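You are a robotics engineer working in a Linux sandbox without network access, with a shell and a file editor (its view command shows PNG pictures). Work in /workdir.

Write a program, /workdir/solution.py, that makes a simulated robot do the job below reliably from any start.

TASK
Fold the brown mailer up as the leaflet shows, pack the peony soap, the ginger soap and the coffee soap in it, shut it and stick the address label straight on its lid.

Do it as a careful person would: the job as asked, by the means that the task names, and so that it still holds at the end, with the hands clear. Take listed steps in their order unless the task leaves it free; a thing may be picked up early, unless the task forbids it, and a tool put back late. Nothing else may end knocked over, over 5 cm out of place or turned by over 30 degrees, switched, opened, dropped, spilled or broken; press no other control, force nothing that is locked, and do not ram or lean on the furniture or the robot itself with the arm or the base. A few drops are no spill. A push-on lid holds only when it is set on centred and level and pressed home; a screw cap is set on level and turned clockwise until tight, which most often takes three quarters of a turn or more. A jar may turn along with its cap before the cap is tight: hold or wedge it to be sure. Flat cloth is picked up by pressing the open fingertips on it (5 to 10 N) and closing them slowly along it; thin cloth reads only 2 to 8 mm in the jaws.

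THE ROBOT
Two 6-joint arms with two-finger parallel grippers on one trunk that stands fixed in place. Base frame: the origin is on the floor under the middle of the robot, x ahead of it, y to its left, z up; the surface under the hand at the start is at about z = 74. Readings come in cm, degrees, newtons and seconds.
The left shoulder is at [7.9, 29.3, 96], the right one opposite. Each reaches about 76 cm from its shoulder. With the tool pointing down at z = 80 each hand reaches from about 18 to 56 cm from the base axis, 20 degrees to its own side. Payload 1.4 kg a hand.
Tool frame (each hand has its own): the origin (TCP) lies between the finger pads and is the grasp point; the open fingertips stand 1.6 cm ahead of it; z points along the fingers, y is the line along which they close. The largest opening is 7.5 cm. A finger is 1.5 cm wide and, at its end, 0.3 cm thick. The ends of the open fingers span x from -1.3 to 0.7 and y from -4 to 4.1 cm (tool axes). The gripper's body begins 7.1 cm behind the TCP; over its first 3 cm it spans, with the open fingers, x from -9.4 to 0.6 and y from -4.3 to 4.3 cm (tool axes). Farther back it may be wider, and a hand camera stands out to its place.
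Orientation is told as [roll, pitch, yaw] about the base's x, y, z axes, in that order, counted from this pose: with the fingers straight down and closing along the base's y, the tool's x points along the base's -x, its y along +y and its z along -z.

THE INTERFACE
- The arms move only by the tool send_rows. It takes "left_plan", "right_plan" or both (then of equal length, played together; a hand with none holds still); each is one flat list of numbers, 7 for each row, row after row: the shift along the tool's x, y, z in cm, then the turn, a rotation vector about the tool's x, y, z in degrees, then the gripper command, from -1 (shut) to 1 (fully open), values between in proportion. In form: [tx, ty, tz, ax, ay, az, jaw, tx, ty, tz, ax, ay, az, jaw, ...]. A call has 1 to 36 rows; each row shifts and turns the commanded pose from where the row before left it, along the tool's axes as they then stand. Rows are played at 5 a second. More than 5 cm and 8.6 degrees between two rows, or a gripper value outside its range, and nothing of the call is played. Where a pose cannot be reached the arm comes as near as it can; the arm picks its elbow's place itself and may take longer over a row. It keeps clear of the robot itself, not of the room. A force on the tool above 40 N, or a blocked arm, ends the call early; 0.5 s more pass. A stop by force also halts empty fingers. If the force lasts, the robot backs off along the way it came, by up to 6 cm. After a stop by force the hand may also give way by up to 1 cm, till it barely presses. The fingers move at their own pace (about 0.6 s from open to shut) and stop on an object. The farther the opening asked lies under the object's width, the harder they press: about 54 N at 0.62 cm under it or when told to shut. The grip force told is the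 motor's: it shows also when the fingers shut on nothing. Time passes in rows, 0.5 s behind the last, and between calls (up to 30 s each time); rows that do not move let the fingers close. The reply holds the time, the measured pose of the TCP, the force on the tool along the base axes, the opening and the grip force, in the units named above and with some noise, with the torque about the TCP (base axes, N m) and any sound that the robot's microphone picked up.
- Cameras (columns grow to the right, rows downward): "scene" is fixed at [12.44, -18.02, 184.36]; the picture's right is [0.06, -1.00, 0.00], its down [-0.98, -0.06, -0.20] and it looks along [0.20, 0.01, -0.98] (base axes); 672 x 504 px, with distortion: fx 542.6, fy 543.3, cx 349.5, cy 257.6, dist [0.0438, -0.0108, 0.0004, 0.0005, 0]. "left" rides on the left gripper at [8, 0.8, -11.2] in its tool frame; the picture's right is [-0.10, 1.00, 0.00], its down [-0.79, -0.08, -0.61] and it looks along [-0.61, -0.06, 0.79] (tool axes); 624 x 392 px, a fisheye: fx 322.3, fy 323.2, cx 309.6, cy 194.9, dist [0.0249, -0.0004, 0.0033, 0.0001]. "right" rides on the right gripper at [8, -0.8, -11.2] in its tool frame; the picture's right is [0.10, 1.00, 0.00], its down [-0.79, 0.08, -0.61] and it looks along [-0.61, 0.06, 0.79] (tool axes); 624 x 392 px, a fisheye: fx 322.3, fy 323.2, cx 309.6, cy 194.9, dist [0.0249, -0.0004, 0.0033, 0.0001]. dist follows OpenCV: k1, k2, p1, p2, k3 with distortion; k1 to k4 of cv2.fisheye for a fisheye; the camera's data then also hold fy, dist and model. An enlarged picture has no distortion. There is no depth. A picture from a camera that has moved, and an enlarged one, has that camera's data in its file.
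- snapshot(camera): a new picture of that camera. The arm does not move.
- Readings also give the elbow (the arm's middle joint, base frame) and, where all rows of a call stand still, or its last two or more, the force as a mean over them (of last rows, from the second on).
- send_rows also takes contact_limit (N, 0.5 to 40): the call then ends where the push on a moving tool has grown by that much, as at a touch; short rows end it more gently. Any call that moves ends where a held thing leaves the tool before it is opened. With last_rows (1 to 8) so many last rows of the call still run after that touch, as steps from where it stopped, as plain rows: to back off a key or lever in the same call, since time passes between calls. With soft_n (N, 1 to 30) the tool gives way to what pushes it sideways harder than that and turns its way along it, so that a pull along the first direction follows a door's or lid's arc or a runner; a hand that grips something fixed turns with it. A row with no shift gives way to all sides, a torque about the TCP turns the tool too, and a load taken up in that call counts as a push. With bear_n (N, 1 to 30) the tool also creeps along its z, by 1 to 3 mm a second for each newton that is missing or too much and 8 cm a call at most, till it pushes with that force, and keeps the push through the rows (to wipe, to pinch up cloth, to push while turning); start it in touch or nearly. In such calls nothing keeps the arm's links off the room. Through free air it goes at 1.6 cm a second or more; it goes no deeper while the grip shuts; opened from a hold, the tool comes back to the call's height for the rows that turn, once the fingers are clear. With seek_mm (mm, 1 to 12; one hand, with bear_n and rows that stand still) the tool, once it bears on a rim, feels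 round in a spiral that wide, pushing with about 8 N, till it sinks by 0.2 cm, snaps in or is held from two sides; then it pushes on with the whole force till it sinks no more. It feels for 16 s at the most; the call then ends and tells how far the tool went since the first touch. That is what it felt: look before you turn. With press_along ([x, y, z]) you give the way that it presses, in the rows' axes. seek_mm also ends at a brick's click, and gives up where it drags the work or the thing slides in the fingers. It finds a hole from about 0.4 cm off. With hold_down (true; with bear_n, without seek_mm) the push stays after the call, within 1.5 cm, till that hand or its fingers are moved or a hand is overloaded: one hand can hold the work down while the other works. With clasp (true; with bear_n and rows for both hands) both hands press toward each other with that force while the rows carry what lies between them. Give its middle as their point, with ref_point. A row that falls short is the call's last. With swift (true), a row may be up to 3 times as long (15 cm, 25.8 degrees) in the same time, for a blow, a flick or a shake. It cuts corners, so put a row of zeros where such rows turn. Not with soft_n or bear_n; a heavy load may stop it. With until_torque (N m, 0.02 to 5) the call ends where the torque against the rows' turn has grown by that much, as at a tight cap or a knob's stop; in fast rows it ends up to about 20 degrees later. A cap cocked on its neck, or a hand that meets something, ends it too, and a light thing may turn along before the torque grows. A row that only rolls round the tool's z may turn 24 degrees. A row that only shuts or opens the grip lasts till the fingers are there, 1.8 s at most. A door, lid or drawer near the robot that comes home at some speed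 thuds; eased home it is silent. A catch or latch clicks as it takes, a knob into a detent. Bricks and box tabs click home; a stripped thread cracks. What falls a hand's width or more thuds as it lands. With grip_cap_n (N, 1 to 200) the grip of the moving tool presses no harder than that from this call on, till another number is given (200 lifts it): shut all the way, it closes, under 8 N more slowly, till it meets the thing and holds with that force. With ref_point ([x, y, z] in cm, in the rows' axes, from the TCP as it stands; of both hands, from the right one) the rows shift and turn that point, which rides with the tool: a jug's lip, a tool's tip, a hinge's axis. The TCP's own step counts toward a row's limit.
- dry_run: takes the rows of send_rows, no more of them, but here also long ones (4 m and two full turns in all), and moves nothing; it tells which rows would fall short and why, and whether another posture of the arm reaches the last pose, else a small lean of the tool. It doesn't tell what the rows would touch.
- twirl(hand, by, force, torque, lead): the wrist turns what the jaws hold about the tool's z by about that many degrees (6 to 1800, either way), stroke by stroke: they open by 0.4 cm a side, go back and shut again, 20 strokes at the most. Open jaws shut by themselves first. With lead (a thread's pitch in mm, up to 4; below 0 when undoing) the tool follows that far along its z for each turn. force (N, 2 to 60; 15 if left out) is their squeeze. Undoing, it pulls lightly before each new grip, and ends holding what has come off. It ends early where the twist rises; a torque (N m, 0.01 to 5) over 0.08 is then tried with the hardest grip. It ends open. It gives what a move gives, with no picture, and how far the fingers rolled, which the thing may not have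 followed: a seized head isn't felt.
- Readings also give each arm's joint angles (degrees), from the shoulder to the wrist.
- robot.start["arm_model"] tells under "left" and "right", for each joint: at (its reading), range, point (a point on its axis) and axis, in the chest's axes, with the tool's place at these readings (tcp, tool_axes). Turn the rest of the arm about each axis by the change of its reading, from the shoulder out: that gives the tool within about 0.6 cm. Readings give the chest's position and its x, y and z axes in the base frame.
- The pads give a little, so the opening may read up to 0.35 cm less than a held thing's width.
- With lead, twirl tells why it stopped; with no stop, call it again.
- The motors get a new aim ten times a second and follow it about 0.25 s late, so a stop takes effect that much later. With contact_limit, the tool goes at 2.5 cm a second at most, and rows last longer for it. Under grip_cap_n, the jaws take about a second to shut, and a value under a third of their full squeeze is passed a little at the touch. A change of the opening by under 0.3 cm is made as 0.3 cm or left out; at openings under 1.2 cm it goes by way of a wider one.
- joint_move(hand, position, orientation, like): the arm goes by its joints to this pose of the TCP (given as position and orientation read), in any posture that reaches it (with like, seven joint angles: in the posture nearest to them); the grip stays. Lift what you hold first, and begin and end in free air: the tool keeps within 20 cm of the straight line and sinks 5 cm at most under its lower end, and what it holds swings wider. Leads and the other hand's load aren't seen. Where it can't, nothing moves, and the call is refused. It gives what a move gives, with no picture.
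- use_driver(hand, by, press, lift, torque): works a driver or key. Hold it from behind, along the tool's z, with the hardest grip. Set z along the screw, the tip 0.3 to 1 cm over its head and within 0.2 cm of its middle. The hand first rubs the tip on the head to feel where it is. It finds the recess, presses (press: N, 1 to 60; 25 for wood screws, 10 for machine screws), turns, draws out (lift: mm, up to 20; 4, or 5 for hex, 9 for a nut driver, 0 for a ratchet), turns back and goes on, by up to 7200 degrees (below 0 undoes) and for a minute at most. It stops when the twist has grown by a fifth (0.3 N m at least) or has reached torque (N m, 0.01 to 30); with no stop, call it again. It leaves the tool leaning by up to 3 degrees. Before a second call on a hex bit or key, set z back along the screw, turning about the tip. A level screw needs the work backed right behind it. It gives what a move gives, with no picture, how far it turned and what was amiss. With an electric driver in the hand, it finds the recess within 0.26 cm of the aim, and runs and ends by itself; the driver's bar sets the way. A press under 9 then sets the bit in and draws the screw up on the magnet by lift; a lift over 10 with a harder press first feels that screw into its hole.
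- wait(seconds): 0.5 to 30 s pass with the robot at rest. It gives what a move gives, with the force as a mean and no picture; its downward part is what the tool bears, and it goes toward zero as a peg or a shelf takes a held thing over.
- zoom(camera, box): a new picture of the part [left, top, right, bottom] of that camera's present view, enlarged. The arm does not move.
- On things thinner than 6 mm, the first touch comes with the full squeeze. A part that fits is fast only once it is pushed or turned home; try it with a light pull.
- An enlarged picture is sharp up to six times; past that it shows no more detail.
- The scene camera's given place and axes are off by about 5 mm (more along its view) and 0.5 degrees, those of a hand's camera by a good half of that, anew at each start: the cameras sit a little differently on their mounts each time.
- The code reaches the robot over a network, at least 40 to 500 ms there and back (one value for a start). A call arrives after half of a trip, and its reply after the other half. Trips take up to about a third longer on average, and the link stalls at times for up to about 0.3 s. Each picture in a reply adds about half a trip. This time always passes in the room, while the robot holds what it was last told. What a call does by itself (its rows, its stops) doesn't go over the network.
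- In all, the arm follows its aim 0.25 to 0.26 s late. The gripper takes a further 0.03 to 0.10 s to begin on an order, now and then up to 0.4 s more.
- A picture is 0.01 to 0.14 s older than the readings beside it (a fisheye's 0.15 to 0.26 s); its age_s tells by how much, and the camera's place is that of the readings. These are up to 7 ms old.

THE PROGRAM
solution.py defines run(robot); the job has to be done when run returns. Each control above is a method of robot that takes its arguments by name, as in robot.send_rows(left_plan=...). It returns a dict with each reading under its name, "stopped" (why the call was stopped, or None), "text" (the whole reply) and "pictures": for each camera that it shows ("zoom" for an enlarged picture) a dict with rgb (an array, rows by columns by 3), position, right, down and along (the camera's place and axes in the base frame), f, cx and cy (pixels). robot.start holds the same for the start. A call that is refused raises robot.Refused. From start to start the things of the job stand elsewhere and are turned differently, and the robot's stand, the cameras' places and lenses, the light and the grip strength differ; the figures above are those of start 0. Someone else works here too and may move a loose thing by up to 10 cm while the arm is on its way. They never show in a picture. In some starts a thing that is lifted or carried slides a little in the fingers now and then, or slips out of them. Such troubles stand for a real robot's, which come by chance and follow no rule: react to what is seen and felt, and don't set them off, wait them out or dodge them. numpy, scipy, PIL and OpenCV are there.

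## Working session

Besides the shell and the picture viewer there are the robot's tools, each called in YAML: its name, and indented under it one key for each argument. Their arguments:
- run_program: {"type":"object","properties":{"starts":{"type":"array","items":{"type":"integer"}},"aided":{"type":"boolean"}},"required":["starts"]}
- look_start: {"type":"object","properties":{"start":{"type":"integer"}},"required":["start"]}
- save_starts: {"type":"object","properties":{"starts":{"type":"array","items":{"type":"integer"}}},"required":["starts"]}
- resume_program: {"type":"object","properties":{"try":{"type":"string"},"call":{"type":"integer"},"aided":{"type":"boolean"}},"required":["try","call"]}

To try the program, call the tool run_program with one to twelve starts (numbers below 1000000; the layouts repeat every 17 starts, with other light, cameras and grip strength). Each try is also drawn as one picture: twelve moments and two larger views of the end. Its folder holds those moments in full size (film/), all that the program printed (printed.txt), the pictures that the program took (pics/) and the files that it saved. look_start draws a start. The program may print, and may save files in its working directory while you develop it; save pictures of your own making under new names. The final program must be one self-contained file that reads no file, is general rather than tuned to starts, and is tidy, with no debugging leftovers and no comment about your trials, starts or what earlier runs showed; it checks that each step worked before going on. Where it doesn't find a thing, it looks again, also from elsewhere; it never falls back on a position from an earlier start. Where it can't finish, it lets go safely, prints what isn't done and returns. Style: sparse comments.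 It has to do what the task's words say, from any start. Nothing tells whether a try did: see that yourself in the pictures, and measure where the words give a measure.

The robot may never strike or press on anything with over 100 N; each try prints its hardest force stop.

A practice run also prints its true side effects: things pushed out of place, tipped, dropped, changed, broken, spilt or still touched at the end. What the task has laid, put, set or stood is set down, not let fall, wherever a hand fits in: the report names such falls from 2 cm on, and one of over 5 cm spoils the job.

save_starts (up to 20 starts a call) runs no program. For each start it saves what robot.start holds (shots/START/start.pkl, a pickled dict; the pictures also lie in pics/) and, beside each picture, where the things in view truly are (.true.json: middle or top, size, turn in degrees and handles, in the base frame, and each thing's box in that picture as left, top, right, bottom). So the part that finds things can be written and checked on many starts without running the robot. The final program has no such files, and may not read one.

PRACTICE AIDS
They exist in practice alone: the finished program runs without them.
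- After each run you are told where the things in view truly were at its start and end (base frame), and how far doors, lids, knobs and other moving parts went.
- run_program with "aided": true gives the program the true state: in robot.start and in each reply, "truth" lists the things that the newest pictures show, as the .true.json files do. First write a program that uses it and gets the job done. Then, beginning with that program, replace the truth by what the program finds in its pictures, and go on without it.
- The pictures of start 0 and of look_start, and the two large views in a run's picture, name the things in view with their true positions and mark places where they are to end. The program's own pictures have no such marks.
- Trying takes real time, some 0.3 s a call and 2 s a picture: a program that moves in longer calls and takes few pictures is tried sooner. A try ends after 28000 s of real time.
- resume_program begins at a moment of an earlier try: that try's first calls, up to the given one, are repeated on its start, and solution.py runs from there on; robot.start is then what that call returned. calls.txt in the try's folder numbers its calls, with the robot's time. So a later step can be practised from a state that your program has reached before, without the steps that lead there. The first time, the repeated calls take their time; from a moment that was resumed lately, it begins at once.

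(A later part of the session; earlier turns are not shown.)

View /tmp/m.png

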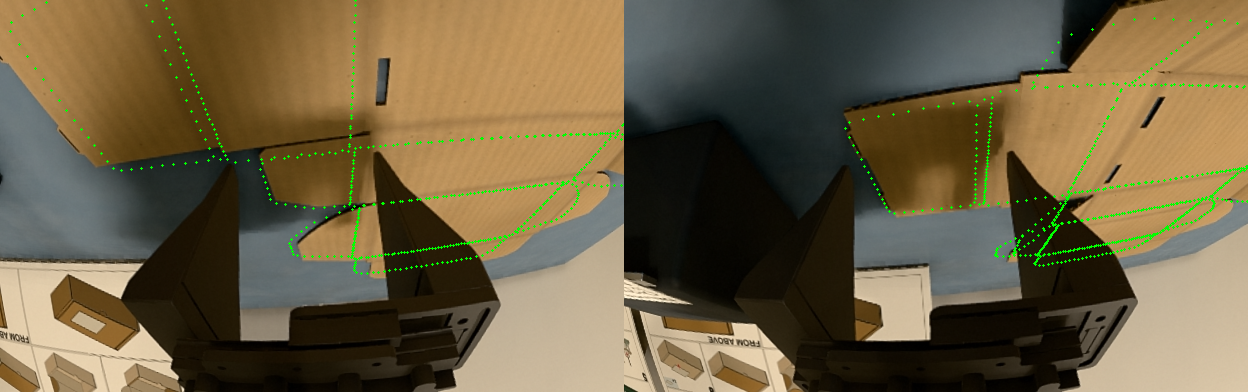

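```bash
cd /workdir && wc -l src/*.py && cat src/e_track.py
```

```text
   144 src/a_geom.py
    27 src/b_camera.py
   335 src/c_robot.py
   144 src/d_mailer.py
   290 src/e_track.py
   143 src/f_find.py
    58 src/g_room.py
   232 src/h_job.py
   185 src/i_move.py
   318 src/j_soap.py
   410 src/k_fold.py
   215 src/l_shut.py
   149 src/m_label.py
    77 src/y_main.py
  2727 total


def signed(image):
    return np.clip(2 * image - 1, -1, 1)


class View:
    """A picture prepared for telling card and other things from the blue table; source is the hand that took it."""

    def __init__(self, source, picture, arms):
        self.source = source
        self.camera = Camera(picture)
        self.q = arms[source].kin.solve(self.camera.T @ inv(arms[source].eye))[0]
        smooth = cv2.GaussianBlur(self.camera.rgb.astype(np.float32), (0, 0), 0.8)
        self.warm = (smooth[..., 0] - smooth[..., 2]) / (smooth.sum(axis=2) + 60)
        self.light = np.log(smooth.sum(axis=2) + 40)
        self.camera.T = arms[source].camera_pose(self.q)[0]
        self.mask_robot(arms, 45)
        clear = self.hidden == 0
        red = np.log((smooth[..., 0] + 15) / (smooth[..., 2] + 15))
        red -= np.percentile(red[clear], 10)
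        self.glare = self.light - np.percentile(self.light[clear & (red < 0.06)], 70)
        self.foreign = signed(np.maximum(red - 0.06, 0.4 * (self.glare - 0.3)) / 0.28)

    def values(self, image, points):
        """An image's values at points in the room; NaN where they are out of view."""
        uv = self.camera.project(points)
        u, v = np.moveaxis(np.int32(np.clip(uv + 0.5, 0, self.camera.size - 1)), -1, 0)
        return np.where(self.camera.inside(uv) & (self.hidden[v, u] == 0), image[v, u], np.nan)

    def without(self, place, angles):
        """The map of what isn't table, with the mailer left out."""
        image, points = self.foreign.copy(), apply(inv(self.camera.T) @ place, edge_points(angles, 0.25))
        for k in range(len(NAMES)):
            ahead = points[(EDGE_PANEL == k) & (unit(points)[:, 2] > 0.2)]
            if len(ahead):
                cv2.fillPoly(image, [np.int32(self.camera.pixels(ahead))], 0.0)
        return image

    def mask_robot(self, arms, beyond):
        """Marks where the robot is in the picture, as far as it is nearer than beyond."""
        cam = self.camera
        mask = np.zeros(cam.rgb.shape[:2], np.uint8)
        for hand in HANDS:
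            arm = arms[hand]
            T = arm.at if hand != self.source else cam.T @ inv(nudged(arm.eye, arm.error[Arm.MOUNT]))
            parts = [apply(T, part) for part in hand_parts(hand, arm.width)]
            if hand == self.source:
                parts = parts[:5]
            else:
                joints = arm.kin.joints(arm.q)[0]
                cube = box_corners(*[(-3.3, 3.3)] * 3)
                parts += [np.vstack([a + cube, b + cube]) for a, b in zip(joints[1:4], joints[2:5])]
            for part in parts:
                local = apply(inv(cam.T), np.vstack([part, (part[:, None] + part).reshape(-1, 3) / 2]))
                if local[:, 2].min() > -2 and norm(local).min() < beyond:
                    cv2.fillConvexPoly(mask, cv2.convexHull(np.int32(cam.pixels(local))), 1)
        self.hidden = cv2.dilate(mask, np.ones((7, 7), np.uint8))

    def along(self, image, uv, normal, offsets):
        grid = np.float32(uv[:, None] + normal[:, None] * offsets[:, None])
        return cv2.remap(image, grid[..., 0], grid[..., 1], cv2.INTER_LINEAR, borderMode=cv2.BORDER_REPLICATE)


def find_fingertip(rgb, guess):
    """The pixel of a dark fingertip against a bright ground, or None."""
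    u, v = np.int32(guess)
    patch = np.float32(rgb[v - 18:v + 26, u - 20:u + 20].max(axis=2))
    patch = cv2.resize(patch, None, fx=4, fy=4, interpolation=cv2.INTER_CUBIC)
    dark, bright = np.percentile(patch[-24:], 15), np.median(patch[:64])
    if bright < 1.8 * dark + 20:
        return None
    labels = cv2.connectedComponents(np.uint8(patch < (dark + bright) / 2))[1]
    ys, xs = np.nonzero(labels == np.bincount(labels[-16:].ravel(), minlength=2)[1:].argmax() + 1)
    end = ys < ys.min() + 16
    if ys.min() == 0 or np.ptp(xs[end]) > 40:
        return None
    return vec(u - 20, v - 18) + (vec(xs[end].mean(), ys.min()) + 0.5) / 4 - 0.5


def visible_edges(camera, place, angles):
    """The mailer's edges that a camera sees: pixel, normal, slopes of the pixel's offset, and their kind."""
    folded = fold(angles)
    frames = np.array([place @ folded[name] for name in NAMES])
    eye = camera.T[:3, 3]
    R = frames[EDGE_PANEL, :3, :3]
    middle = dot(R, (EDGE_POINT + CARD / 2 * EZ)[:, None]) + frames[EDGE_PANEL, :3, 3]
    outward, up = dot(R, EDGE_NORMAL[:, None]), R[:, :, 2]
    facing = dot(unit(eye - middle), up)
    P = middle + up * np.sign(facing)[:, None] * CARD / 2
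    uv = camera.project(P)
    keep = camera.inside(uv, 5) & (np.abs(facing) > 0.12) & ((P - eye) @ camera.T[:3, 2] > 2)
    index = np.flatnonzero(keep)
    t = hits(frames, eye, P[index] - 0.15 * outward[index])
    t[np.arange(len(index)), EDGE_PANEL[index]] = np.inf
    index = index[t.min(axis=1) > 1]
    P, uv, outward, up = P[index], uv[index], outward[index], up[index]
    tangent = unit(camera.project(P + 0.05 * np.cross(up, outward)) - uv)
    normal = tangent[:, ::-1] * (1, -1)
    normal *= np.sign(dot(normal, camera.project(P + 0.05 * outward) - uv))[:, None]
    push = np.column_stack([dot(camera.project(P + 0.02 * e) - uv, normal) / 0.02 for e in np.eye(3)])
    aside = unit(push)
    against_card = np.isfinite(hits(frames, eye, P + 0.5 * aside).min(axis=1))

    def turning(point, axes):
        return np.radians(np.cross(P - point, push) @ axes.T)

    creases = np.zeros((len(P), len(CREASES)))
    for k, name in enumerate(CREASES):
        F = frames[k + 1]
        creases[:, k] = turning(apply(F, (*PANELS[name][1], CARD / 2)), F[:3, :3] @ PANELS[name][2])
    creases *= CARRIES[EDGE_PANEL[index]]
    slopes = np.hstack([push, turning(place[:3, 3], np.eye(3)), creases, -push, -turning(eye, np.eye(3))])
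    across = EDGE_ACROSS[index]
    bend = dot(frames[across, :3, 2], up)
    useful = (across < 0) | (bend < 0.85)
    return uv[useful], normal[useful], slopes[useful], against_card[useful], index[useful]


def edge_strength(view, uv, normal, against_card, reach):
    """How much each offset along the normal looks like the expected edge."""
    offsets = np.arange(-reach - 1.5, reach + 1.6, 0.5)
    warm, light = (view.along(image, uv, normal, offsets) for image in (view.warm, view.light))
    cooler, darker = warm[:, :-6] - warm[:, 6:], light[:, :-6] - light[:, 6:]
    strength = np.where(against_card[:, None], np.abs(darker) / 0.25, cooler / 0.16)
    strength *= np.clip(warm[:, :-6] / 0.08, 0, 1)
    return offsets[3:-3], strength * (view.along(view.hidden, uv, normal, offsets[3:-3]) == 0)


def support(view, place, angles):
    """How well a picture bears out the edges of a mailer in this place and shape."""
    uv, normal, _, against_card, _ = visible_edges(view.camera, place, angles)
    if not len(uv):
        return 0.0
    offsets, strength = edge_strength(view, uv, normal, against_card, 4)
    found = np.max(np.clip(strength, 0, 1) * np.exp(-0.5 * (offsets / 3.0) ** 2), axis=1)
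    return np.sum((found - 0.3) * (view.along(view.hidden, uv, normal, np.zeros(1))[:, 0] == 0))


class Tracker:
    """Kalman filter over the mailer's place and creases and the errors of the arms and cameras."""

    PLACE, ANGLES, OWN = slice(0, 6), slice(6, 22), 22
    BLOCK = {"left": slice(22, 52), "right": slice(52, 82)}

    def __init__(self, arms):
        self.arms = arms
        self.place = on_table(0, 0, 0)
        self.angles = dict.fromkeys(CREASES, 0.0)
        self.cov = np.diag(np.r_[2, 2, 0.01, 0.01, 0.01, 4, [0.1] * 16, Arm.SPREAD, Arm.SPREAD] ** 2)
        self.seen_from = {h: arms[h].q for h in HANDS}
        for hand in HANDS:
            q = arms[hand].kin.solve(pose((38, 12 * SIDE[hand], 82), TOOL_DOWN))[0]
            slopes = np.zeros((3, len(self.cov)))
            slopes[:, self.BLOCK[hand]][:, :24] = arms[hand].model(q, 0.0, True)[1][:3]
            self.measure(slopes, np.zeros(3), 0.45)

    def measure(self, slopes, surprise, sigma):
        gain = self.cov @ slopes.T @ np.linalg.inv(slopes @ self.cov @ slopes.T + sigma ** 2 * np.eye(len(slopes)))
        self.shift(gain @ surprise)
        self.cov -= gain @ slopes @ self.cov

    def shift(self, d):
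        self.place = nudged(self.place, d[self.PLACE])
        self.angles = {name: self.angles[name] + x for name, x in zip(CREASES, d[self.ANGLES])}
        for hand in HANDS:
            self.arms[hand].error += d[self.BLOCK[hand]]

    def kept(self):
        return copy.deepcopy((self.place, self.angles, self.cov, self.seen_from, [self.arms[h].error for h in HANDS]))

    def restore(self, kept):
        self.place, self.angles, self.cov, self.seen_from, errors = copy.deepcopy(kept)
        for hand, error in zip(HANDS, errors):
            self.arms[hand].error = error

    def forget(self, k, sigma):
        self.cov[k, :] = self.cov[:, k] = 0
        self.cov[k, k] = sigma ** 2

    def expect(self, angles, sigma):
        for name, angle in angles.items():
            self.angles[name] = float(angle)
            self.forget(6 + CREASES.index(name), sigma)

    def may_have_moved(self, far, turn):
        self.cov[[0, 1, 5], [0, 1, 5]] += vec(far, far, turn) ** 2

    def age(self, hand):
        """The part of an arm's error that its model doesn't cover fades as the arm moves on."""
        arm, first = self.arms[hand], self.BLOCK[hand].start
        k = np.arange(first, first + 30)[Arm.PASSING]
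        keep = 0.9 * np.exp(-norm(arm.q - self.seen_from[hand]) / 60)
        arm.error[Arm.PASSING] *= keep
        self.cov[k, :] *= keep
        self.cov[:, k] *= keep
        self.cov[k, k] += (1 - keep ** 2) * Arm.SPREAD[Arm.PASSING] ** 2
        self.seen_from[hand] = arm.q

    def fit_mount(self, hand, views):
        """Places the hand's camera by where the open fingertips appear in its pictures."""
        arm, cam = self.arms[hand], views[0].camera
        columns = np.arange(len(self.cov))[self.BLOCK[hand]][Arm.MOUNT]
        for tip in (vec(0.6, 3.98, 1.6), vec(0.6, -3.98, 1.6)):
            def pixel(change):
                return cam.pixels(apply(inv(nudged(arm.eye, arm.error[Arm.MOUNT] + change)), tip))

            found = [find_fingertip(view.camera.rgb, pixel(0)) for view in views]
            found = [uv for uv in found if uv is not None and norm(uv - pixel(0)) < 17]
            if found:
                slopes = np.zeros((2, len(self.cov)))
                slopes[:, columns] = np.transpose([(pixel(0.01 * e) - pixel(0)) / 0.01 for e in np.eye(6)])
                self.measure(slopes, np.median(found, axis=0) - pixel(0), 0.8)

    def camera_pose(self, view):
        return self.arms[view.source].camera_pose(view.q)

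    def fit(self, views, shapes=()):
        """Brings the estimate in line with the pictures, in that one of several shapes which they bear out best.

        Returns the share of the expected edges that was found.
        """
        for hand in {view.source for view in views}:
            self.age(hand)
        G = [np.eye(self.OWN, len(self.cov))]
        poses = []
        for view in views:
            T, slopes = self.camera_pose(view)
            G.append(np.zeros((6, len(self.cov))))
            G[-1][:, self.BLOCK[view.source]] = slopes
            poses.append(T)
            view.camera.T = T
            view.mask_robot(self.arms, norm(T[:3, 3] - self.place[:3, 3]) + 12)
        G = np.vstack(G)
        if shapes:
            self.expect(shapes[0], 3)
            doubtful = np.any([CARRIES[:, CREASES.index(name)] for name in shapes[0]], axis=0)
            y = self.align(views, poses, G @ self.cov @ G.T + 1e-4 * np.eye(len(G)), doubtful)[0]
            place = nudged(self.place, y[self.PLACE])
            angles = {name: self.angles[name] + x for name, x in zip(CREASES, y[self.ANGLES])}
            scores = [sum(support(view, place, {**angles, **shape}) for view in views) for shape in shapes]
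            self.expect(shapes[np.argmax(scores)], 3)
        prior = G @ self.cov @ G.T + 1e-4 * np.eye(len(G))
        y, info, found = self.align(views, poses, prior)
        gain = self.cov @ G.T @ np.linalg.inv(prior)
        self.shift(gain @ y)
        targets = [nudged(T, d) for T, d in zip(poses, y[self.OWN:].reshape(-1, 6))]
        left = [twist_between(self.camera_pose(view)[0], T) for view, T in zip(views, targets)]
        self.shift(gain @ np.concatenate([np.zeros(self.OWN), *left]))
        self.cov -= gain @ (prior - np.linalg.inv(info)) @ gain.T
        self.cov = (self.cov + self.cov.T) / 2
        for view in views:
            view.camera.T = self.camera_pose(view)[0]
        return found

    def align(self, views, poses, prior, ignored=np.zeros(len(NAMES), bool)):
        y, stiff = np.zeros(len(prior)), np.linalg.inv(prior)
        for trust in (1, 0.8, 0.6, 0.4, 0.25, 0.12, 0.05, 0, 0):
            place = nudged(self.place, y[self.PLACE])
            angles = {name: self.angles[name] + x for name, x in zip(CREASES, y[self.ANGLES])}
            rows = []
            for k, (view, T) in enumerate(zip(views, poses)):
                own = slice(self.OWN + 6 * k, self.OWN + 6 * k + 6)
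                view.camera.T = nudged(T, y[own])
                uv, normal, slopes, against_card, index = visible_edges(view.camera, place, angles)
                if not len(uv):
                    continue
                J = np.zeros((len(uv), len(y)))
                J[:, :self.OWN], J[:, own] = slopes[:, :self.OWN], slopes[:, self.OWN:]
                spread = np.minimum(trust * np.sqrt(dot(J @ prior, J)), 22) + 1.3
                offsets, strength = edge_strength(view, uv, normal, against_card, np.ceil(2.2 * spread.max()))
                peaks = strength * (strength >= ndimage.maximum_filter1d(strength, 3, axis=1))
                score = np.minimum(peaks, 1.2) * np.exp(-0.35 * (offsets / spread[:, None]) ** 2)
                best = np.argmax(score * (np.abs(offsets) < 2.2 * spread[:, None]), axis=1)
                n = np.arange(len(uv))
                a, b, c = (strength[n, np.clip(best + i, 0, len(offsets) - 1)] for i in (-1, 0, 1))
                d = offsets[best] + 0.25 * np.clip((c - a) / np.maximum(2 * b - a - c, 1e-6), -1, 1)
                weight = np.clip((peaks[n, best] - 0.2) / 0.6, 0, 1) * (np.abs(d) < 2.2 * spread)
                free = (view.along(view.hidden, uv, normal, np.zeros(1))[:, 0] == 0) & ~ignored[EDGE_PANEL[index]]
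                rows.append((J[free], d[free], weight[free], spread[free]))
            if not rows:
                return 0 * y, stiff, 0.0
            J, d, weight, spread = (np.concatenate(part) for part in zip(*rows))
            step = np.zeros(len(y))
            for _ in range(6):
                w = weight / (1 + ((d - J @ step) / (0.6 * spread)) ** 2) / (spread + 0.5) ** 2
                info = stiff + J.T @ (J * w[:, None])
                step = np.linalg.solve(info, J.T @ (w * d) - stiff @ y)
            y += step
        return y, info, np.sum((weight > 0.2) & (np.abs(d - J @ step) < 1.5)) / max(1, len(d))
```

```bash
cd /workdir && cat src/h_job.py src/c_robot.py
```

```text
def facing(along, closing):
    """Tool axes for fingers that point along one direction and close along another."""
    z = unit(along)
    y = unit(closing - z * dot(z, np.asarray(closing, float)))
    return np.column_stack([np.cross(y, z), y, z])


def tilted(yaw=0.0, lean=0.0, toward=0.0):
    """Tool axes: fingers down, turned by yaw, then leant so that they point toward a compass direction."""
    return rot(rot(EZ, toward) @ -EY, lean) @ rot(EZ, yaw) @ TOOL_DOWN


def tip_of(T, opening, finger):
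    """Where a fingertip (1 or -1 along the tool's y, 0 for the middle) is."""
    return apply(T, (0.3, finger * (opening / 2 + 0.12) if finger else 0, 1.6))


def touch(place, R, opening=None, finger=0, force=(0, 0, 0), torque=(0, 0, 0)):
    """The step that puts a fingertip at a place."""
    tip = tip_of(np.eye(4), opening, finger)
    return Step(pose(np.asarray(place, float) - R @ tip, R), opening, force, tip, torque)


def lifted(step, by, opening=None):
    return Step(shifted(step.T, by), step.opening if opening is None else opening)


def backed(step, by, opening=None):
    return lifted(step, -by * step.T[:3, 2], opening)


def both(path):
    return dict.fromkeys(HANDS, path)


def sweep(start, end, step=10):
    return np.linspace(start, end, int(np.ceil(abs(end - start) / step)) + 1)


def own(hand, name):
    """A panel's name, given its name in the mirror image that the hand's steps are written in."""
    return re.sub("left|right", lambda m: hand if m.group() == "left" else OTHER[hand], name)


def off_trunk(hand, step, where):
    """How far a hand stays ahead of the robot's trunk, for each of many spots of the step's frame."""
    parts = hand_parts(hand, 0)
    whole, palm = (laid_at(where, apply(step.T, points))[..., 0].min(axis=1) for points in (np.vstack(parts), parts[4]))
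    return np.minimum(whole - 14, palm - 18.4)


PARK = touch((2, 16, 13), tilted(-80, 22, -85), OPEN)
OVERSEE = touch((-3, 17, 12), tilted(-30, 27, -40), OPEN)
REST = touch((33, 34, 95), tilted(-20, 10, 0), OPEN)
SURVEY = [touch((32, 19, 97), tilted(-30, 10, 0), OPEN), touch((42, 30, 94), tilted(-85, 26, 0), OPEN),
          touch((42, 35, 95), tilted(0, 14, 0), OPEN), touch((40, 45, 93), tilted(-70, 28, 35), OPEN),
          touch((47, 25, 96), tilted(-40, 30, 0), OPEN), touch((30, 38, 95), tilted(-50, 8, 0), OPEN)]
SOAP_SPOTS = spots((18, 76, 1.2), (-14, 56, 1.2), (0, 165, 15))
LABEL_SPOTS = spots((22, 64, 1.5), (-54, -8, 1.5), (-60, 60, 10))
SOAPS = ("peony", "ginger", "coffee")
EASY = 14.0


class Job:
    """What is known of the things on the table, and the means to look and move in the mailer's frame.

    Steps in that frame are written for the left hand and mirrored for the right.
    """

    def __init__(self, robot):
        self.robot = robot
        self.arms = Arms(robot)
        self.track = Tracker(self.arms)
        self.room = self.label = self.packing = None
        self.soaps, self.locked, self.packed, self.shifts, self.misses = {}, [], [], [], []
        self.calibrated = self.labelled = False

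    @property
    def place(self):
        return self.track.place

    @property
    def angles(self):
        return self.track.angles

    def picture(self, hand):
        return View(hand, self.robot.snapshot(camera=hand)["pictures"][hand], self.arms)

    def glance(self, *hands, moved=(0.5, 2), shapes=()):
        """Refines the estimate of a mailer that a hand holds."""
        self.track.may_have_moved(*moved)
        self.track.fit([self.picture(hand) for hand in hands], shapes)

    def look(self, *hands, shapes=()):
        """Brings the mailer's estimate up to date. Returns False where it lay somewhere else than expected."""
        self.views = [self.picture(hand) for hand in hands]
        spot = spot_of(self.place)
        where = spots_round(spot, 12, 1.5, 24, 4)
        scores = mailer_scores(self.views, self.place, self.angles, where)
        near = scores[np.all(np.abs(where - spot) < (2, 2, 5), axis=1)].max()
        if scores.max() < 0.1:
            raise Lost
        stayed = near > 0.65 * scores.max() or scores.max() < 0.2
        where = spots_round(where[np.argmax(scores)], 1.5, 0.5, 4, 1)
        outlined = on_table(*where[np.argmax(mailer_scores(self.views, self.place, self.angles, where))])
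        before = self.track.kept()
        share = self.track.fit(self.views, shapes) if stayed else -1
        if share < 0.5:
            first = self.track.kept()
            self.track.restore(before)
            self.track.place = outlined
            self.track.may_have_moved(1, 3)
            if self.track.fit(self.views, shapes) < share:
                self.track.restore(first)
        S(self, 'seek %.2f %.2f' % (near, scores.max()), [])
        return stayed

    def measure(self, hand, name, angles):
        self.look(hand, shapes=[{name: a} for a in angles])
        return self.angles[name]

    def move(self, paths, **options):
        paths = {h: [step.mirrored(SIDE[h]) for step in as_steps(p)] for h, p in paths.items()}
        return self.arms.move(paths, self.place, **options)

    def local(self, hand, step):
        """A step in the base frame as it is written in the mailer's."""
        return step.placed(inv(self.place)).mirrored(SIDE[hand])

    def at(self, hand):
        return self.local(hand, Step(self.arms[hand].at)).T

    def step(self, hand):
        return self.local(hand, self.arms[hand].step)

    def travel(self, goals, height=9.5):
        """Moves hands over the mailer, with the fingertips at least this high on the way."""
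        paths = {}
        for hand, goal in goals.items():
            if self.arms[hand].adrift:
                self.arms.anchor(hand)
            here = Step(self.at(hand), self.arms[hand].step.opening)
            if np.any(gap(self.step(hand).T, goal.T) > (0.3, 1)) or here.opening != goal.opening:
                paths[hand] = [lifted(s, EZ * max(0, height + 1.6 - s.T[2, 3])) for s in (here, goal)] + [goal]
        if paths:
            self.move(paths, rest=2)

    def rest(self, *hands):
        self.travel({h: self.local(h, REST.mirrored(SIDE[h])) for h in hands})

    def margin(self, hand, path):
        return min(self.arms[hand].margin(self.place @ step.mirrored(SIDE[hand]).T) for step in as_steps(path))

    def reach(self, hand, steps):
        """How much steps in the base frame have to spare, as in ease, with nothing but the robot itself in the way."""
        return min(min(self.arms[hand].margin(step.T), 5 * off_trunk(hand, step, np.zeros((1, 3)))[0]) for step in steps)

    def ease(self, keys, where, blocks=(), apart=0):
        """How much hand poses have to spare, for each of many spots of their frame: in degrees of joint travel,
        with a centimetre of room counted as five degrees. Any two of them are to keep the forearms so far apart."""
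        frames, least = on_table(*where.T), np.full(len(where), EASY)
        keys = [(hand, step.mirrored(SIDE[hand])) for hand, step in keys]
        for hand, step in keys:
            least = np.minimum(least, self.arms[hand].margin(frames @ step.T))
        for hand, step in keys:
            live = least > -15
            points = laid_at(where[live], apply(step.T, hand_points(hand, step.opening)))
            spare = 5 * np.minimum(self.room.clearance(points, blocks), off_trunk(hand, step, where[live]))
            for tip in (tip_of(step.T, step.opening, finger) for finger in (1, -1)):
                if tip[2] < 0.55:
                    inset = self.room.inset(laid_at(where[live], [tip])[:, 0])
                    spare = np.minimum(spare, 5 * np.maximum(inset, -inset - 1.5))
            least[live] = np.minimum(least[live], spare)
        live = least > -15
        limbs = [[self.arms[h].kin.limb(frames[live] @ step.T) for hand, step in keys if hand == h and apart] for h in HANDS]
        for left, right in itertools.product(*limbs):
            gaps = norm(left[:, :, None] - right[:, None])
            least[live] = np.minimum(least[live], 5 * (np.minimum(gaps[:, :4].min(axis=(1, 2)), gaps[..., :4].min(axis=(1, 2))) - apart))
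        return least


def sight_soaps(job, views, kinds):
    """Notes where the wanted soaps lie, each from the picture that shows it best."""
    seen = [find_soaps(view, view.without(job.place, job.angles), SOAP_SPOTS) for view in views]
    for kind in kinds:
        fits = [found[kind] for found in seen if kind in found]
        if fits:
            job.soaps[kind] = max(fits, key=lambda fit: fit[0])[1]


def sight_label(view, where):
    """The label's pose on its feeder and how well it fits."""
    spot, score = find_label(view, where)
    T, share = fit_label(view, shifted(on_table(*spot), LABEL_Z * EZ), vec(2, 2, 0.5, 1.5, 1.5, 8))
    return T, score * share


def survey(job):
    """Looks the table over till the blank, the soaps and the label are found."""
    job.arms.move({h: shifted(job.arms[h].goal, 2 * EZ) for h in HANDS})
    views, placed, labels = [], False, []
    for k, step in enumerate(SURVEY):
        job.arms.move({h: step.mirrored(SIDE[h]) for h in HANDS}, rest=3)
        views += [job.picture(h) for h in HANDS]
        if k < 2:
            continue
        if not placed:
            spot, score = find_mailer(views, {})
            if score < 0.4:
                continue
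            placed, job.track.place = True, on_table(*spot)
            for hand in HANDS:
                job.track.fit_mount(hand, [view for view in views if view.source == hand])
            job.track.fit(views)
        fresh = views[2 * len(labels):]
        sight_soaps(job, fresh[::2], [kind for kind in SOAPS if kind not in job.soaps])
        labels += [sight_label(view, LABEL_SPOTS) for view in fresh[1::2]]
        job.label, fit = max(labels, key=lambda label: label[1])
        if len(job.soaps) == len(SOAPS) and fit > 0.33:
            job.room = Room(views, job.place, job.soaps.values(), job.label)
            return
    raise Failed("the blank, the label or a soap was not found")


def calibrate(job):
    """Looks at the blank from close by in several postures, to learn the arms' errors."""
    for yaw, lean, *tip in ((-80, 15, 0, 17, 12), (-20, 10, -1, 14, 11), (-110, 30, 2, 13, 10), (-60, 20, 1, 16, 12)):
        job.travel(both(touch(tip, tilted(yaw, lean, -60), OPEN)))
        job.look(*HANDS)
    job.calibrated = True


class Kinematics:
    """Closed-form inverse kinematics of one arm, from the robot's own arm model."""

    def __init__(self, model, chest):
        keep = [0, 1, 3, 4, 5, 6]
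        self.q0 = np.array(model["at"])[keep]
        self.range = np.array(model["range"])[keep]
        self.point = np.array(model["point"])[keep] + chest
        self.axis = unit(np.array(model["axis"])[keep])
        u, _, v = np.linalg.svd(np.array(model["tool_axes"]).T)
        self.tool0 = pose(np.array(model["tcp"]) + chest, u @ v)
        p, a = self.point, self.axis
        wrist = p[4] + a[4] * ((p[5] - p[4]) @ a[4])
        self.wrist_in_tool = apply(inv(self.tool0), wrist)
        self.shoulder = vec(norm((p[1] - p[0])[:2]), p[1][2])
        self.length = norm(np.cross(np.diff([p[1], p[2], p[3], wrist], axis=0), a[1]))
        probe = vec(0, 20, 90, 40, 90, 0)
        self.zero = self.angles(self.tool(probe))[0]
        self.sign = np.sign(wrap(self.angles(self.tool(probe + 1))[0] - self.zero))
        self.zero -= self.sign * probe

    def frames(self, q):
        T, out = np.eye(4), []
        for p, a, d in zip(self.point, self.axis, q - self.q0):
            T = T @ turn_about(p, a, d)
            out.append(T)
        return np.array(out)

    def tool(self, q):
        return self.frames(q)[-1] @ self.tool0

    def joints(self, q):
        """A point on each joint's axis, the axes, and the tool's pose."""
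        F = self.frames(q)
        R = F[:, :3, :3]
        return dot(R, self.point[:, None]) + F[:, :3, 3], dot(R, self.axis[:, None]), F[-1] @ self.tool0

    def angles(self, T):
        """The angles between the links for one or many tool poses, and the reach that is left."""
        x, y, z = (T[..., :3, k] for k in range(3))
        w = T[..., :3, :3] @ self.wrist_in_tool + T[..., :3, 3] - self.point[0] * (1, 1, 0)
        radial = unit(w * (1, 1, 0))
        lateral = radial @ ((0, 1, 0), (-1, 0, 0), (0, 0, 0))
        slope = atan2(z[..., 2], dot(z, radial))
        a, b, c = self.length
        out, up = dot(w, radial) - c * cos(slope) - self.shoulder[0], w[..., 2] - c * sin(slope) - self.shoulder[1]
        span = np.hypot(out, up)
        upper, lower = (np.degrees(np.arccos(np.clip((u * u + span * span - v * v) / (2 * u * span), -1, 1)))
                        for u, v in ((a, b), (b, a)))
        line = atan2(up, out)
        across = sin(slope)[..., None] * radial - cos(slope)[..., None] * EZ
        return np.stack([atan2(w[..., 1], w[..., 0]), line + upper, -upper - lower, slope - line + lower,
                         np.degrees(np.arcsin(dot(z, lateral))), atan2(dot(across, y), dot(across, x))], -1), a + b - span

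    def limb(self, T):
        """For each of many tool poses: four points along the forearm, then three from the wrist to the hand."""
        yaw, upper, bend = self.angles(T)[0].T[:3]
        link = [np.column_stack([cos(yaw) * cos(a), sin(yaw) * cos(a), sin(a)]) for a in (0 * upper, upper, upper + bend)]
        elbow = vec(*self.point[0, :2], self.shoulder[1]) + self.shoulder[0] * link[0] + self.length[0] * link[1]
        hand = [T[:, :3, :3] @ (self.wrist_in_tool + z * EZ) + T[:, :3, 3] for z in (0, 4.6)]
        return np.stack([elbow + s * self.length[1] * link[2] for s in np.linspace(0, 1, 5)] + hand, axis=1)

    def solve(self, T):
        angles, slack = self.angles(T)
        middle = self.range.mean(axis=1)
        return middle + wrap(self.sign * (angles - self.zero) - middle), slack

    def margin(self, T, offsets=0.0):
        """Degrees to the nearest joint limit; below zero the pose is out of reach."""
        q, slack = self.solve(T)
        q = q - offsets
        return np.minimum(np.minimum(q - self.range[:, 0], self.range[:, 1] - q).min(axis=-1), 10 * (slack - 0.5))


def read_pose(reply, hand):
    R = Rotation.from_euler("xyz", reply[hand + "_orientation"], degrees=True).as_matrix()
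    return pose(reply[hand + "_position"], R @ TOOL_DOWN)


def screw(axis, point, origin):
    """Twist about origin of a one-degree turn about each given line."""
    axis = np.atleast_2d(axis)
    return np.hstack([np.radians(np.cross(axis, origin - point)), axis]).T


def slide(direction):
    direction = np.atleast_2d(direction)
    return np.hstack([direction, 0 * direction]).T


class Step:
    """A pose of the hand, its opening, and the force and torque (N cm) that it is to exert at a point of it."""

    def __init__(self, T, opening=None, force=(0, 0, 0), point=(0.3, 0, 1.6), torque=(0, 0, 0)):
        self.T, self.opening = T, opening
        self.load = np.r_[force, np.cross(T[:3, :3] @ point, force) + torque].astype(float)

    def placed(self, frame, opening=None):
        step = Step(frame @ self.T, opening if self.opening is None else self.opening)
        step.load = (self.load.reshape(2, 3) @ frame[:3, :3].T).ravel()
        return step

    def mirrored(self, side):
        M = np.diag([1.0, side, 1.0, 1.0])
        step = Step(M @ self.T @ M, self.opening)
        step.load = self.load * (1, side, 1, side, 1, side)
        return step

    def toward(self, other, s):
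        step = Step(blend(self.T, other.T, s), self.opening + s * (other.opening - self.opening))
        step.load = self.load + s * (other.load - self.load)
        return step


def as_steps(path):
    return [g if isinstance(g, Step) else Step(g) for g in (path if isinstance(path, list) else [path])]


class Arm:
    """One arm: where it truly is, given its readings, and what to command to get it somewhere."""

    LAG = vec(0.32, 1.1, 0.87, 0.75, 0.6, 0.63)
    BIAS = vec(0, -0.13, -0.2, -0.1, 0, 0)
    STIFFNESS = vec(140, 140, 140, 17.5, 17.5, 17.5)
    PLAY = vec(0.22, 0.08, 0.06, 0.0, 0.08, 0.1)
    # Joint offsets, sag, link lengths, base shift, tool shift, passing error, camera mount.
    SPREAD = np.r_[1.3, 2.0, 2.5, 2.5, 2.0, 3.0, [0.7] * 3, [0.2] * 3, [0.5] * 3, [0.1] * 3,
                   [0.07] * 3, [0.15] * 3, [0.17] * 3, [0.2] * 3]
    PASSING, MOUNT = slice(18, 24), slice(24, 30)

    def __init__(self, name, start):
        self.name = name
        self.kin = Kinematics(start["arm_model"][name], np.array(start["chest position"]))
        self.error = np.zeros(len(self.SPREAD))
        self.aim = self.read = read_pose(start, name)
        self.eye = inv(self.read) @ Camera(start["pictures"][name]).T
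        self.q = self.want = self.kin.solve(self.read)[0]
        self.way = np.zeros(6)
        self.trim = np.zeros((2, 6))
        self.step = Step(self.read, OPEN)
        self.width = OPEN
        self.adrift = False

    def model(self, q, way, with_slopes=False):
        e = self.error
        points, axes, T = self.kin.joints(q)
        load = np.cross(apply(T, (-3, 0, -10)) - points[1:4], -EZ) @ axes[1] / 30
        points, axes, T = self.kin.joints(q + e[:6] + np.r_[0, e[6:9] * load, 0, 0] - self.PLAY * way)
        shifts = slide(np.vstack([unit(np.diff(points[1:5], axis=0)), np.eye(3), T[:3, :3].T]))
        true = nudged(T, shifts @ e[9:18] + e[self.PASSING])
        if not with_slopes:
            return true
        turns = screw(axes, points, T[:3, 3])
        return true, np.hstack([turns, turns[:, 1:4] * load, shifts, np.eye(6)])

    def camera_pose(self, q):
        """The hand camera's true pose, and how its twist depends on the arm's errors."""
        T, slopes = self.model(q, self.push(), True)
        C = T @ nudged(self.eye, self.error[self.MOUNT])
        carry = np.hstack([slide(np.eye(3)), screw(np.eye(3), T[:3, 3], C[:3, 3])])
        return C, np.hstack([carry @ slopes, np.kron(np.eye(2), T[:3, :3])])

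    def push(self):
        return np.tanh((self.kin.solve(self.aim)[0] - self.q) / 0.3)

    @property
    def goal(self):
        return self.step.T

    @property
    def at(self):
        return self.model(self.q, self.push())

    def update(self, reply):
        self.read = read_pose(reply, self.name)
        self.q = self.kin.solve(self.read)[0]
        self.width = reply[self.name + "_width"]

    def reading_for(self, T, way):
        guess = T
        for _ in range(3):
            q = self.kin.solve(guess)[0]
            guess = guess @ inv(self.model(q, way)) @ T
        return guess

    def margin(self, T):
        return self.kin.margin(T, self.error[:6]) if T.ndim > 2 else self.kin.margin(self.reading_for(T, 0.0))

    def rows(self, steps):
        """Commanded poses for steps; each joint is led by what its friction and its load hold it back."""
        out, want, way = [], self.want, self.way
        for step in steps:
            q = self.kin.solve(self.reading_for(step.T, 0.0))[0]
            loaded = q + step.load @ self.jacobian(q) / self.STIFFNESS
            way = np.clip(way + (loaded - want) / 0.15, -1, 1)
            self.trim = self.trim * np.exp(-np.abs(loaded - want) / 6)
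            want = loaded
            led = np.clip(loaded + self.lead(q, way), *(self.kin.range + (0.3, -0.3)).T)
            out.append((self.kin.tool(led), step, want, way))
        return out

    def jacobian(self, q):
        points, axes, T = self.kin.joints(q)
        return np.hstack([np.cross(axes, T[:3, 3] - points), axes]).T

    def lead(self, q, way):
        points, axes, T = self.kin.joints(q)
        lever = np.abs(np.cross(apply(T, (-3, 0, -10)) - points, EZ) @ axes[1])
        lag = self.LAG + self.PLAY + (0, 0.033 * (lever[1] - 35), 0, 0.02 * lever[3], 0, 0)
        return way * (lag + np.where(way > 0, *self.trim)) + self.BIAS

    def miss(self):
        tips = [apply(T, [(0, 4, 1.6), (0, -4, 1.6)]) for T in (self.goal, self.at)]
        return norm(tips[0] - tips[1]).max()

    def correct(self):
        """Adds to each joint's lead what it fell short by in free air, or turns a joint round that went well past."""
        short = self.kin.solve(self.reading_for(self.goal, 0.0))[0] - (self.q - self.PLAY * self.push())
        self.way = self.way.copy()
        for j, size in enumerate((0.2, 0.2, 0.25, 0.4, 0.4, 0.8)):
            if abs(self.way[j]) > 0.99 and self.way[j] * short[j] > 0:
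                self.trim[int(short[j] < 0), j] += 0.8 * abs(short[j])
            elif abs(short[j]) > size:
                self.way[j] = np.sign(short[j])
                self.trim[int(short[j] < 0), j] = -0.15
        self.trim = np.clip(self.trim, -0.8, 0.8)

    def let_be(self):
        self.aim, self.want, self.way = self.read, self.q, np.zeros(6)
        self.step = Step(self.at, self.step.opening)


class Arms:
    """Turns paths of true hand poses into rows and keeps track of what was commanded."""

    def __init__(self, robot):
        self.robot = robot
        self.reply = robot.start
        self.arm = {h: Arm(h, robot.start) for h in HANDS}
        self.sounds = ""

    def __getitem__(self, hand):
        return self.arm[hand]

    def note(self, reply):
        self.reply = reply
        self.sounds += " ".join(line for line in reply["text"].splitlines() if line.startswith("heard"))
        for arm in self.arm.values():
            arm.update(reply)

    def play(self, steps, **options):
        """Plays steps for one or both hands. Returns False where the call ended early."""
        rows = {h: self[h].rows(s) for h, s in steps.items()}
        fine, last = [], {h: self[h].aim for h in rows}
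        for row in zip(*rows.values()):
            far = np.max([gap(last[h], r[0]) for h, r in zip(rows, row)], axis=0)
            n = int(max(1, np.ceil(far[0] / 4.9), np.ceil(far[1] / 8.5)))
            fine += [{h: (blend(last[h], r[0], (i + 1) / n), *r[1:]) for h, r in zip(rows, row)} for i in range(n)]
            last = {h: r[0] for h, r in zip(rows, row)}
        for first in range(0, len(fine), 36):
            part, plans = fine[first:first + 36], {}
            for h in rows:
                aims = [self[h].aim] + [row[h][0] for row in part]
                plans[h + "_plan"] = []
                for before, after, row in zip(aims, aims[1:], part):
                    change = inv(before) @ after
                    jaw = np.clip(2 * row[h][1].opening / OPEN - 1, -1, 1)
                    plans[h + "_plan"] += [round(float(x), 4) for x in (*change[:3, 3], *rotvec(change[:3, :3]), jaw)]
            reply = self.robot.send_rows(**plans, **options)
            ended = re.search(r"(?:as far as the arm can:|stopped in) row (\d+)", reply["text"])
            for h, row in part[min(int(ended.group(1)), len(part)) - 1 if ended else -1].items():
                self[h].aim, self[h].step, self[h].want, self[h].way = row
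            self.note(reply)
            if "now the measured one" in reply["text"]:
                idle = {h: self[h].step for h in HANDS if h not in rows}
                for hand, arm in self.arm.items():
                    load = norm(arm.step.load[:3])
                    arm.let_be()
                    arm.adrift |= load > 2
                    if load > 18 or hand in rows and "left the tool" not in reply["text"]:
                        self.anchor(hand)
                if "left the tool" in reply["text"]:
                    left = fine[first + min(int(ended.group(1)), len(part)) - 1:]
                    return self.play({h: [idle[h] if h in idle else row[h][1] for row in left] for h in HANDS}, **options)
                if idle:
                    self.play({h: [step] * 2 for h, step in idle.items()})
            for hand in re.findall(r"(left|right) hand out of reach", reply["text"]):
                self.anchor(hand)
            if ended or reply["stopped"]:
                return False
        return True

    def anchor(self, hand):
        """Makes the commanded pose known again after the arm has fallen short of it or sprung back from a stop."""
        self[hand].let_be()
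        position, orientation, joints = (self.reply[f"{hand}_{name}"] for name in ("position", "orientation", "joint angles"))
        try:
            self.note(self.robot.joint_move(hand=hand, position=position, orientation=orientation, like=joints))
            self[hand].adrift = False
        except self.robot.Refused:
            pass

    def move(self, paths, frame=np.eye(4), speed=20.0, spin=40.0, rest=0, **options):
        """Moves hands in step through lists of steps or plain poses, given in a frame."""
        paths = {h: as_steps(p) for h, p in paths.items()}
        last = {h: self[h].step for h in paths}
        steps = {h: [] for h in paths}
        for k in range(max(map(len, paths.values()))):
            goals = {h: p[min(k, len(p) - 1)].placed(frame, last[h].opening) for h, p in paths.items()}
            far = np.max([gap(last[h].T, goals[h].T) for h in paths], axis=0)
            n = int(max(1, np.ceil(5 * far[0] / speed - 0.05), np.ceil(5 * far[1] / spin - 0.05)))
            for h in paths:
                steps[h] += [last[h].toward(goals[h], (i + 1) / n) for i in range(n)]
            last = goals
        return self.play({h: s + s[-1:] * rest for h, s in steps.items()}, **options)

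    def settle(self, *hands, within=0.3):
        for _ in range(2):
            off = [h for h in hands if self[h].miss() > within]
            if not off:
                break
            for h in off:
                self[h].correct()
            self.play({h: [self[h].step] * 2 for h in off})

    def grip(self, openings, **options):
        steps = {h: self[h].step.placed(np.eye(4)) for h in openings}
        for h, opening in openings.items():
            steps[h].opening = opening
        self.play({h: [step] for h, step in steps.items()}, **options)

    def wait(self, seconds):
        self.note(self.robot.wait(seconds=seconds))
```

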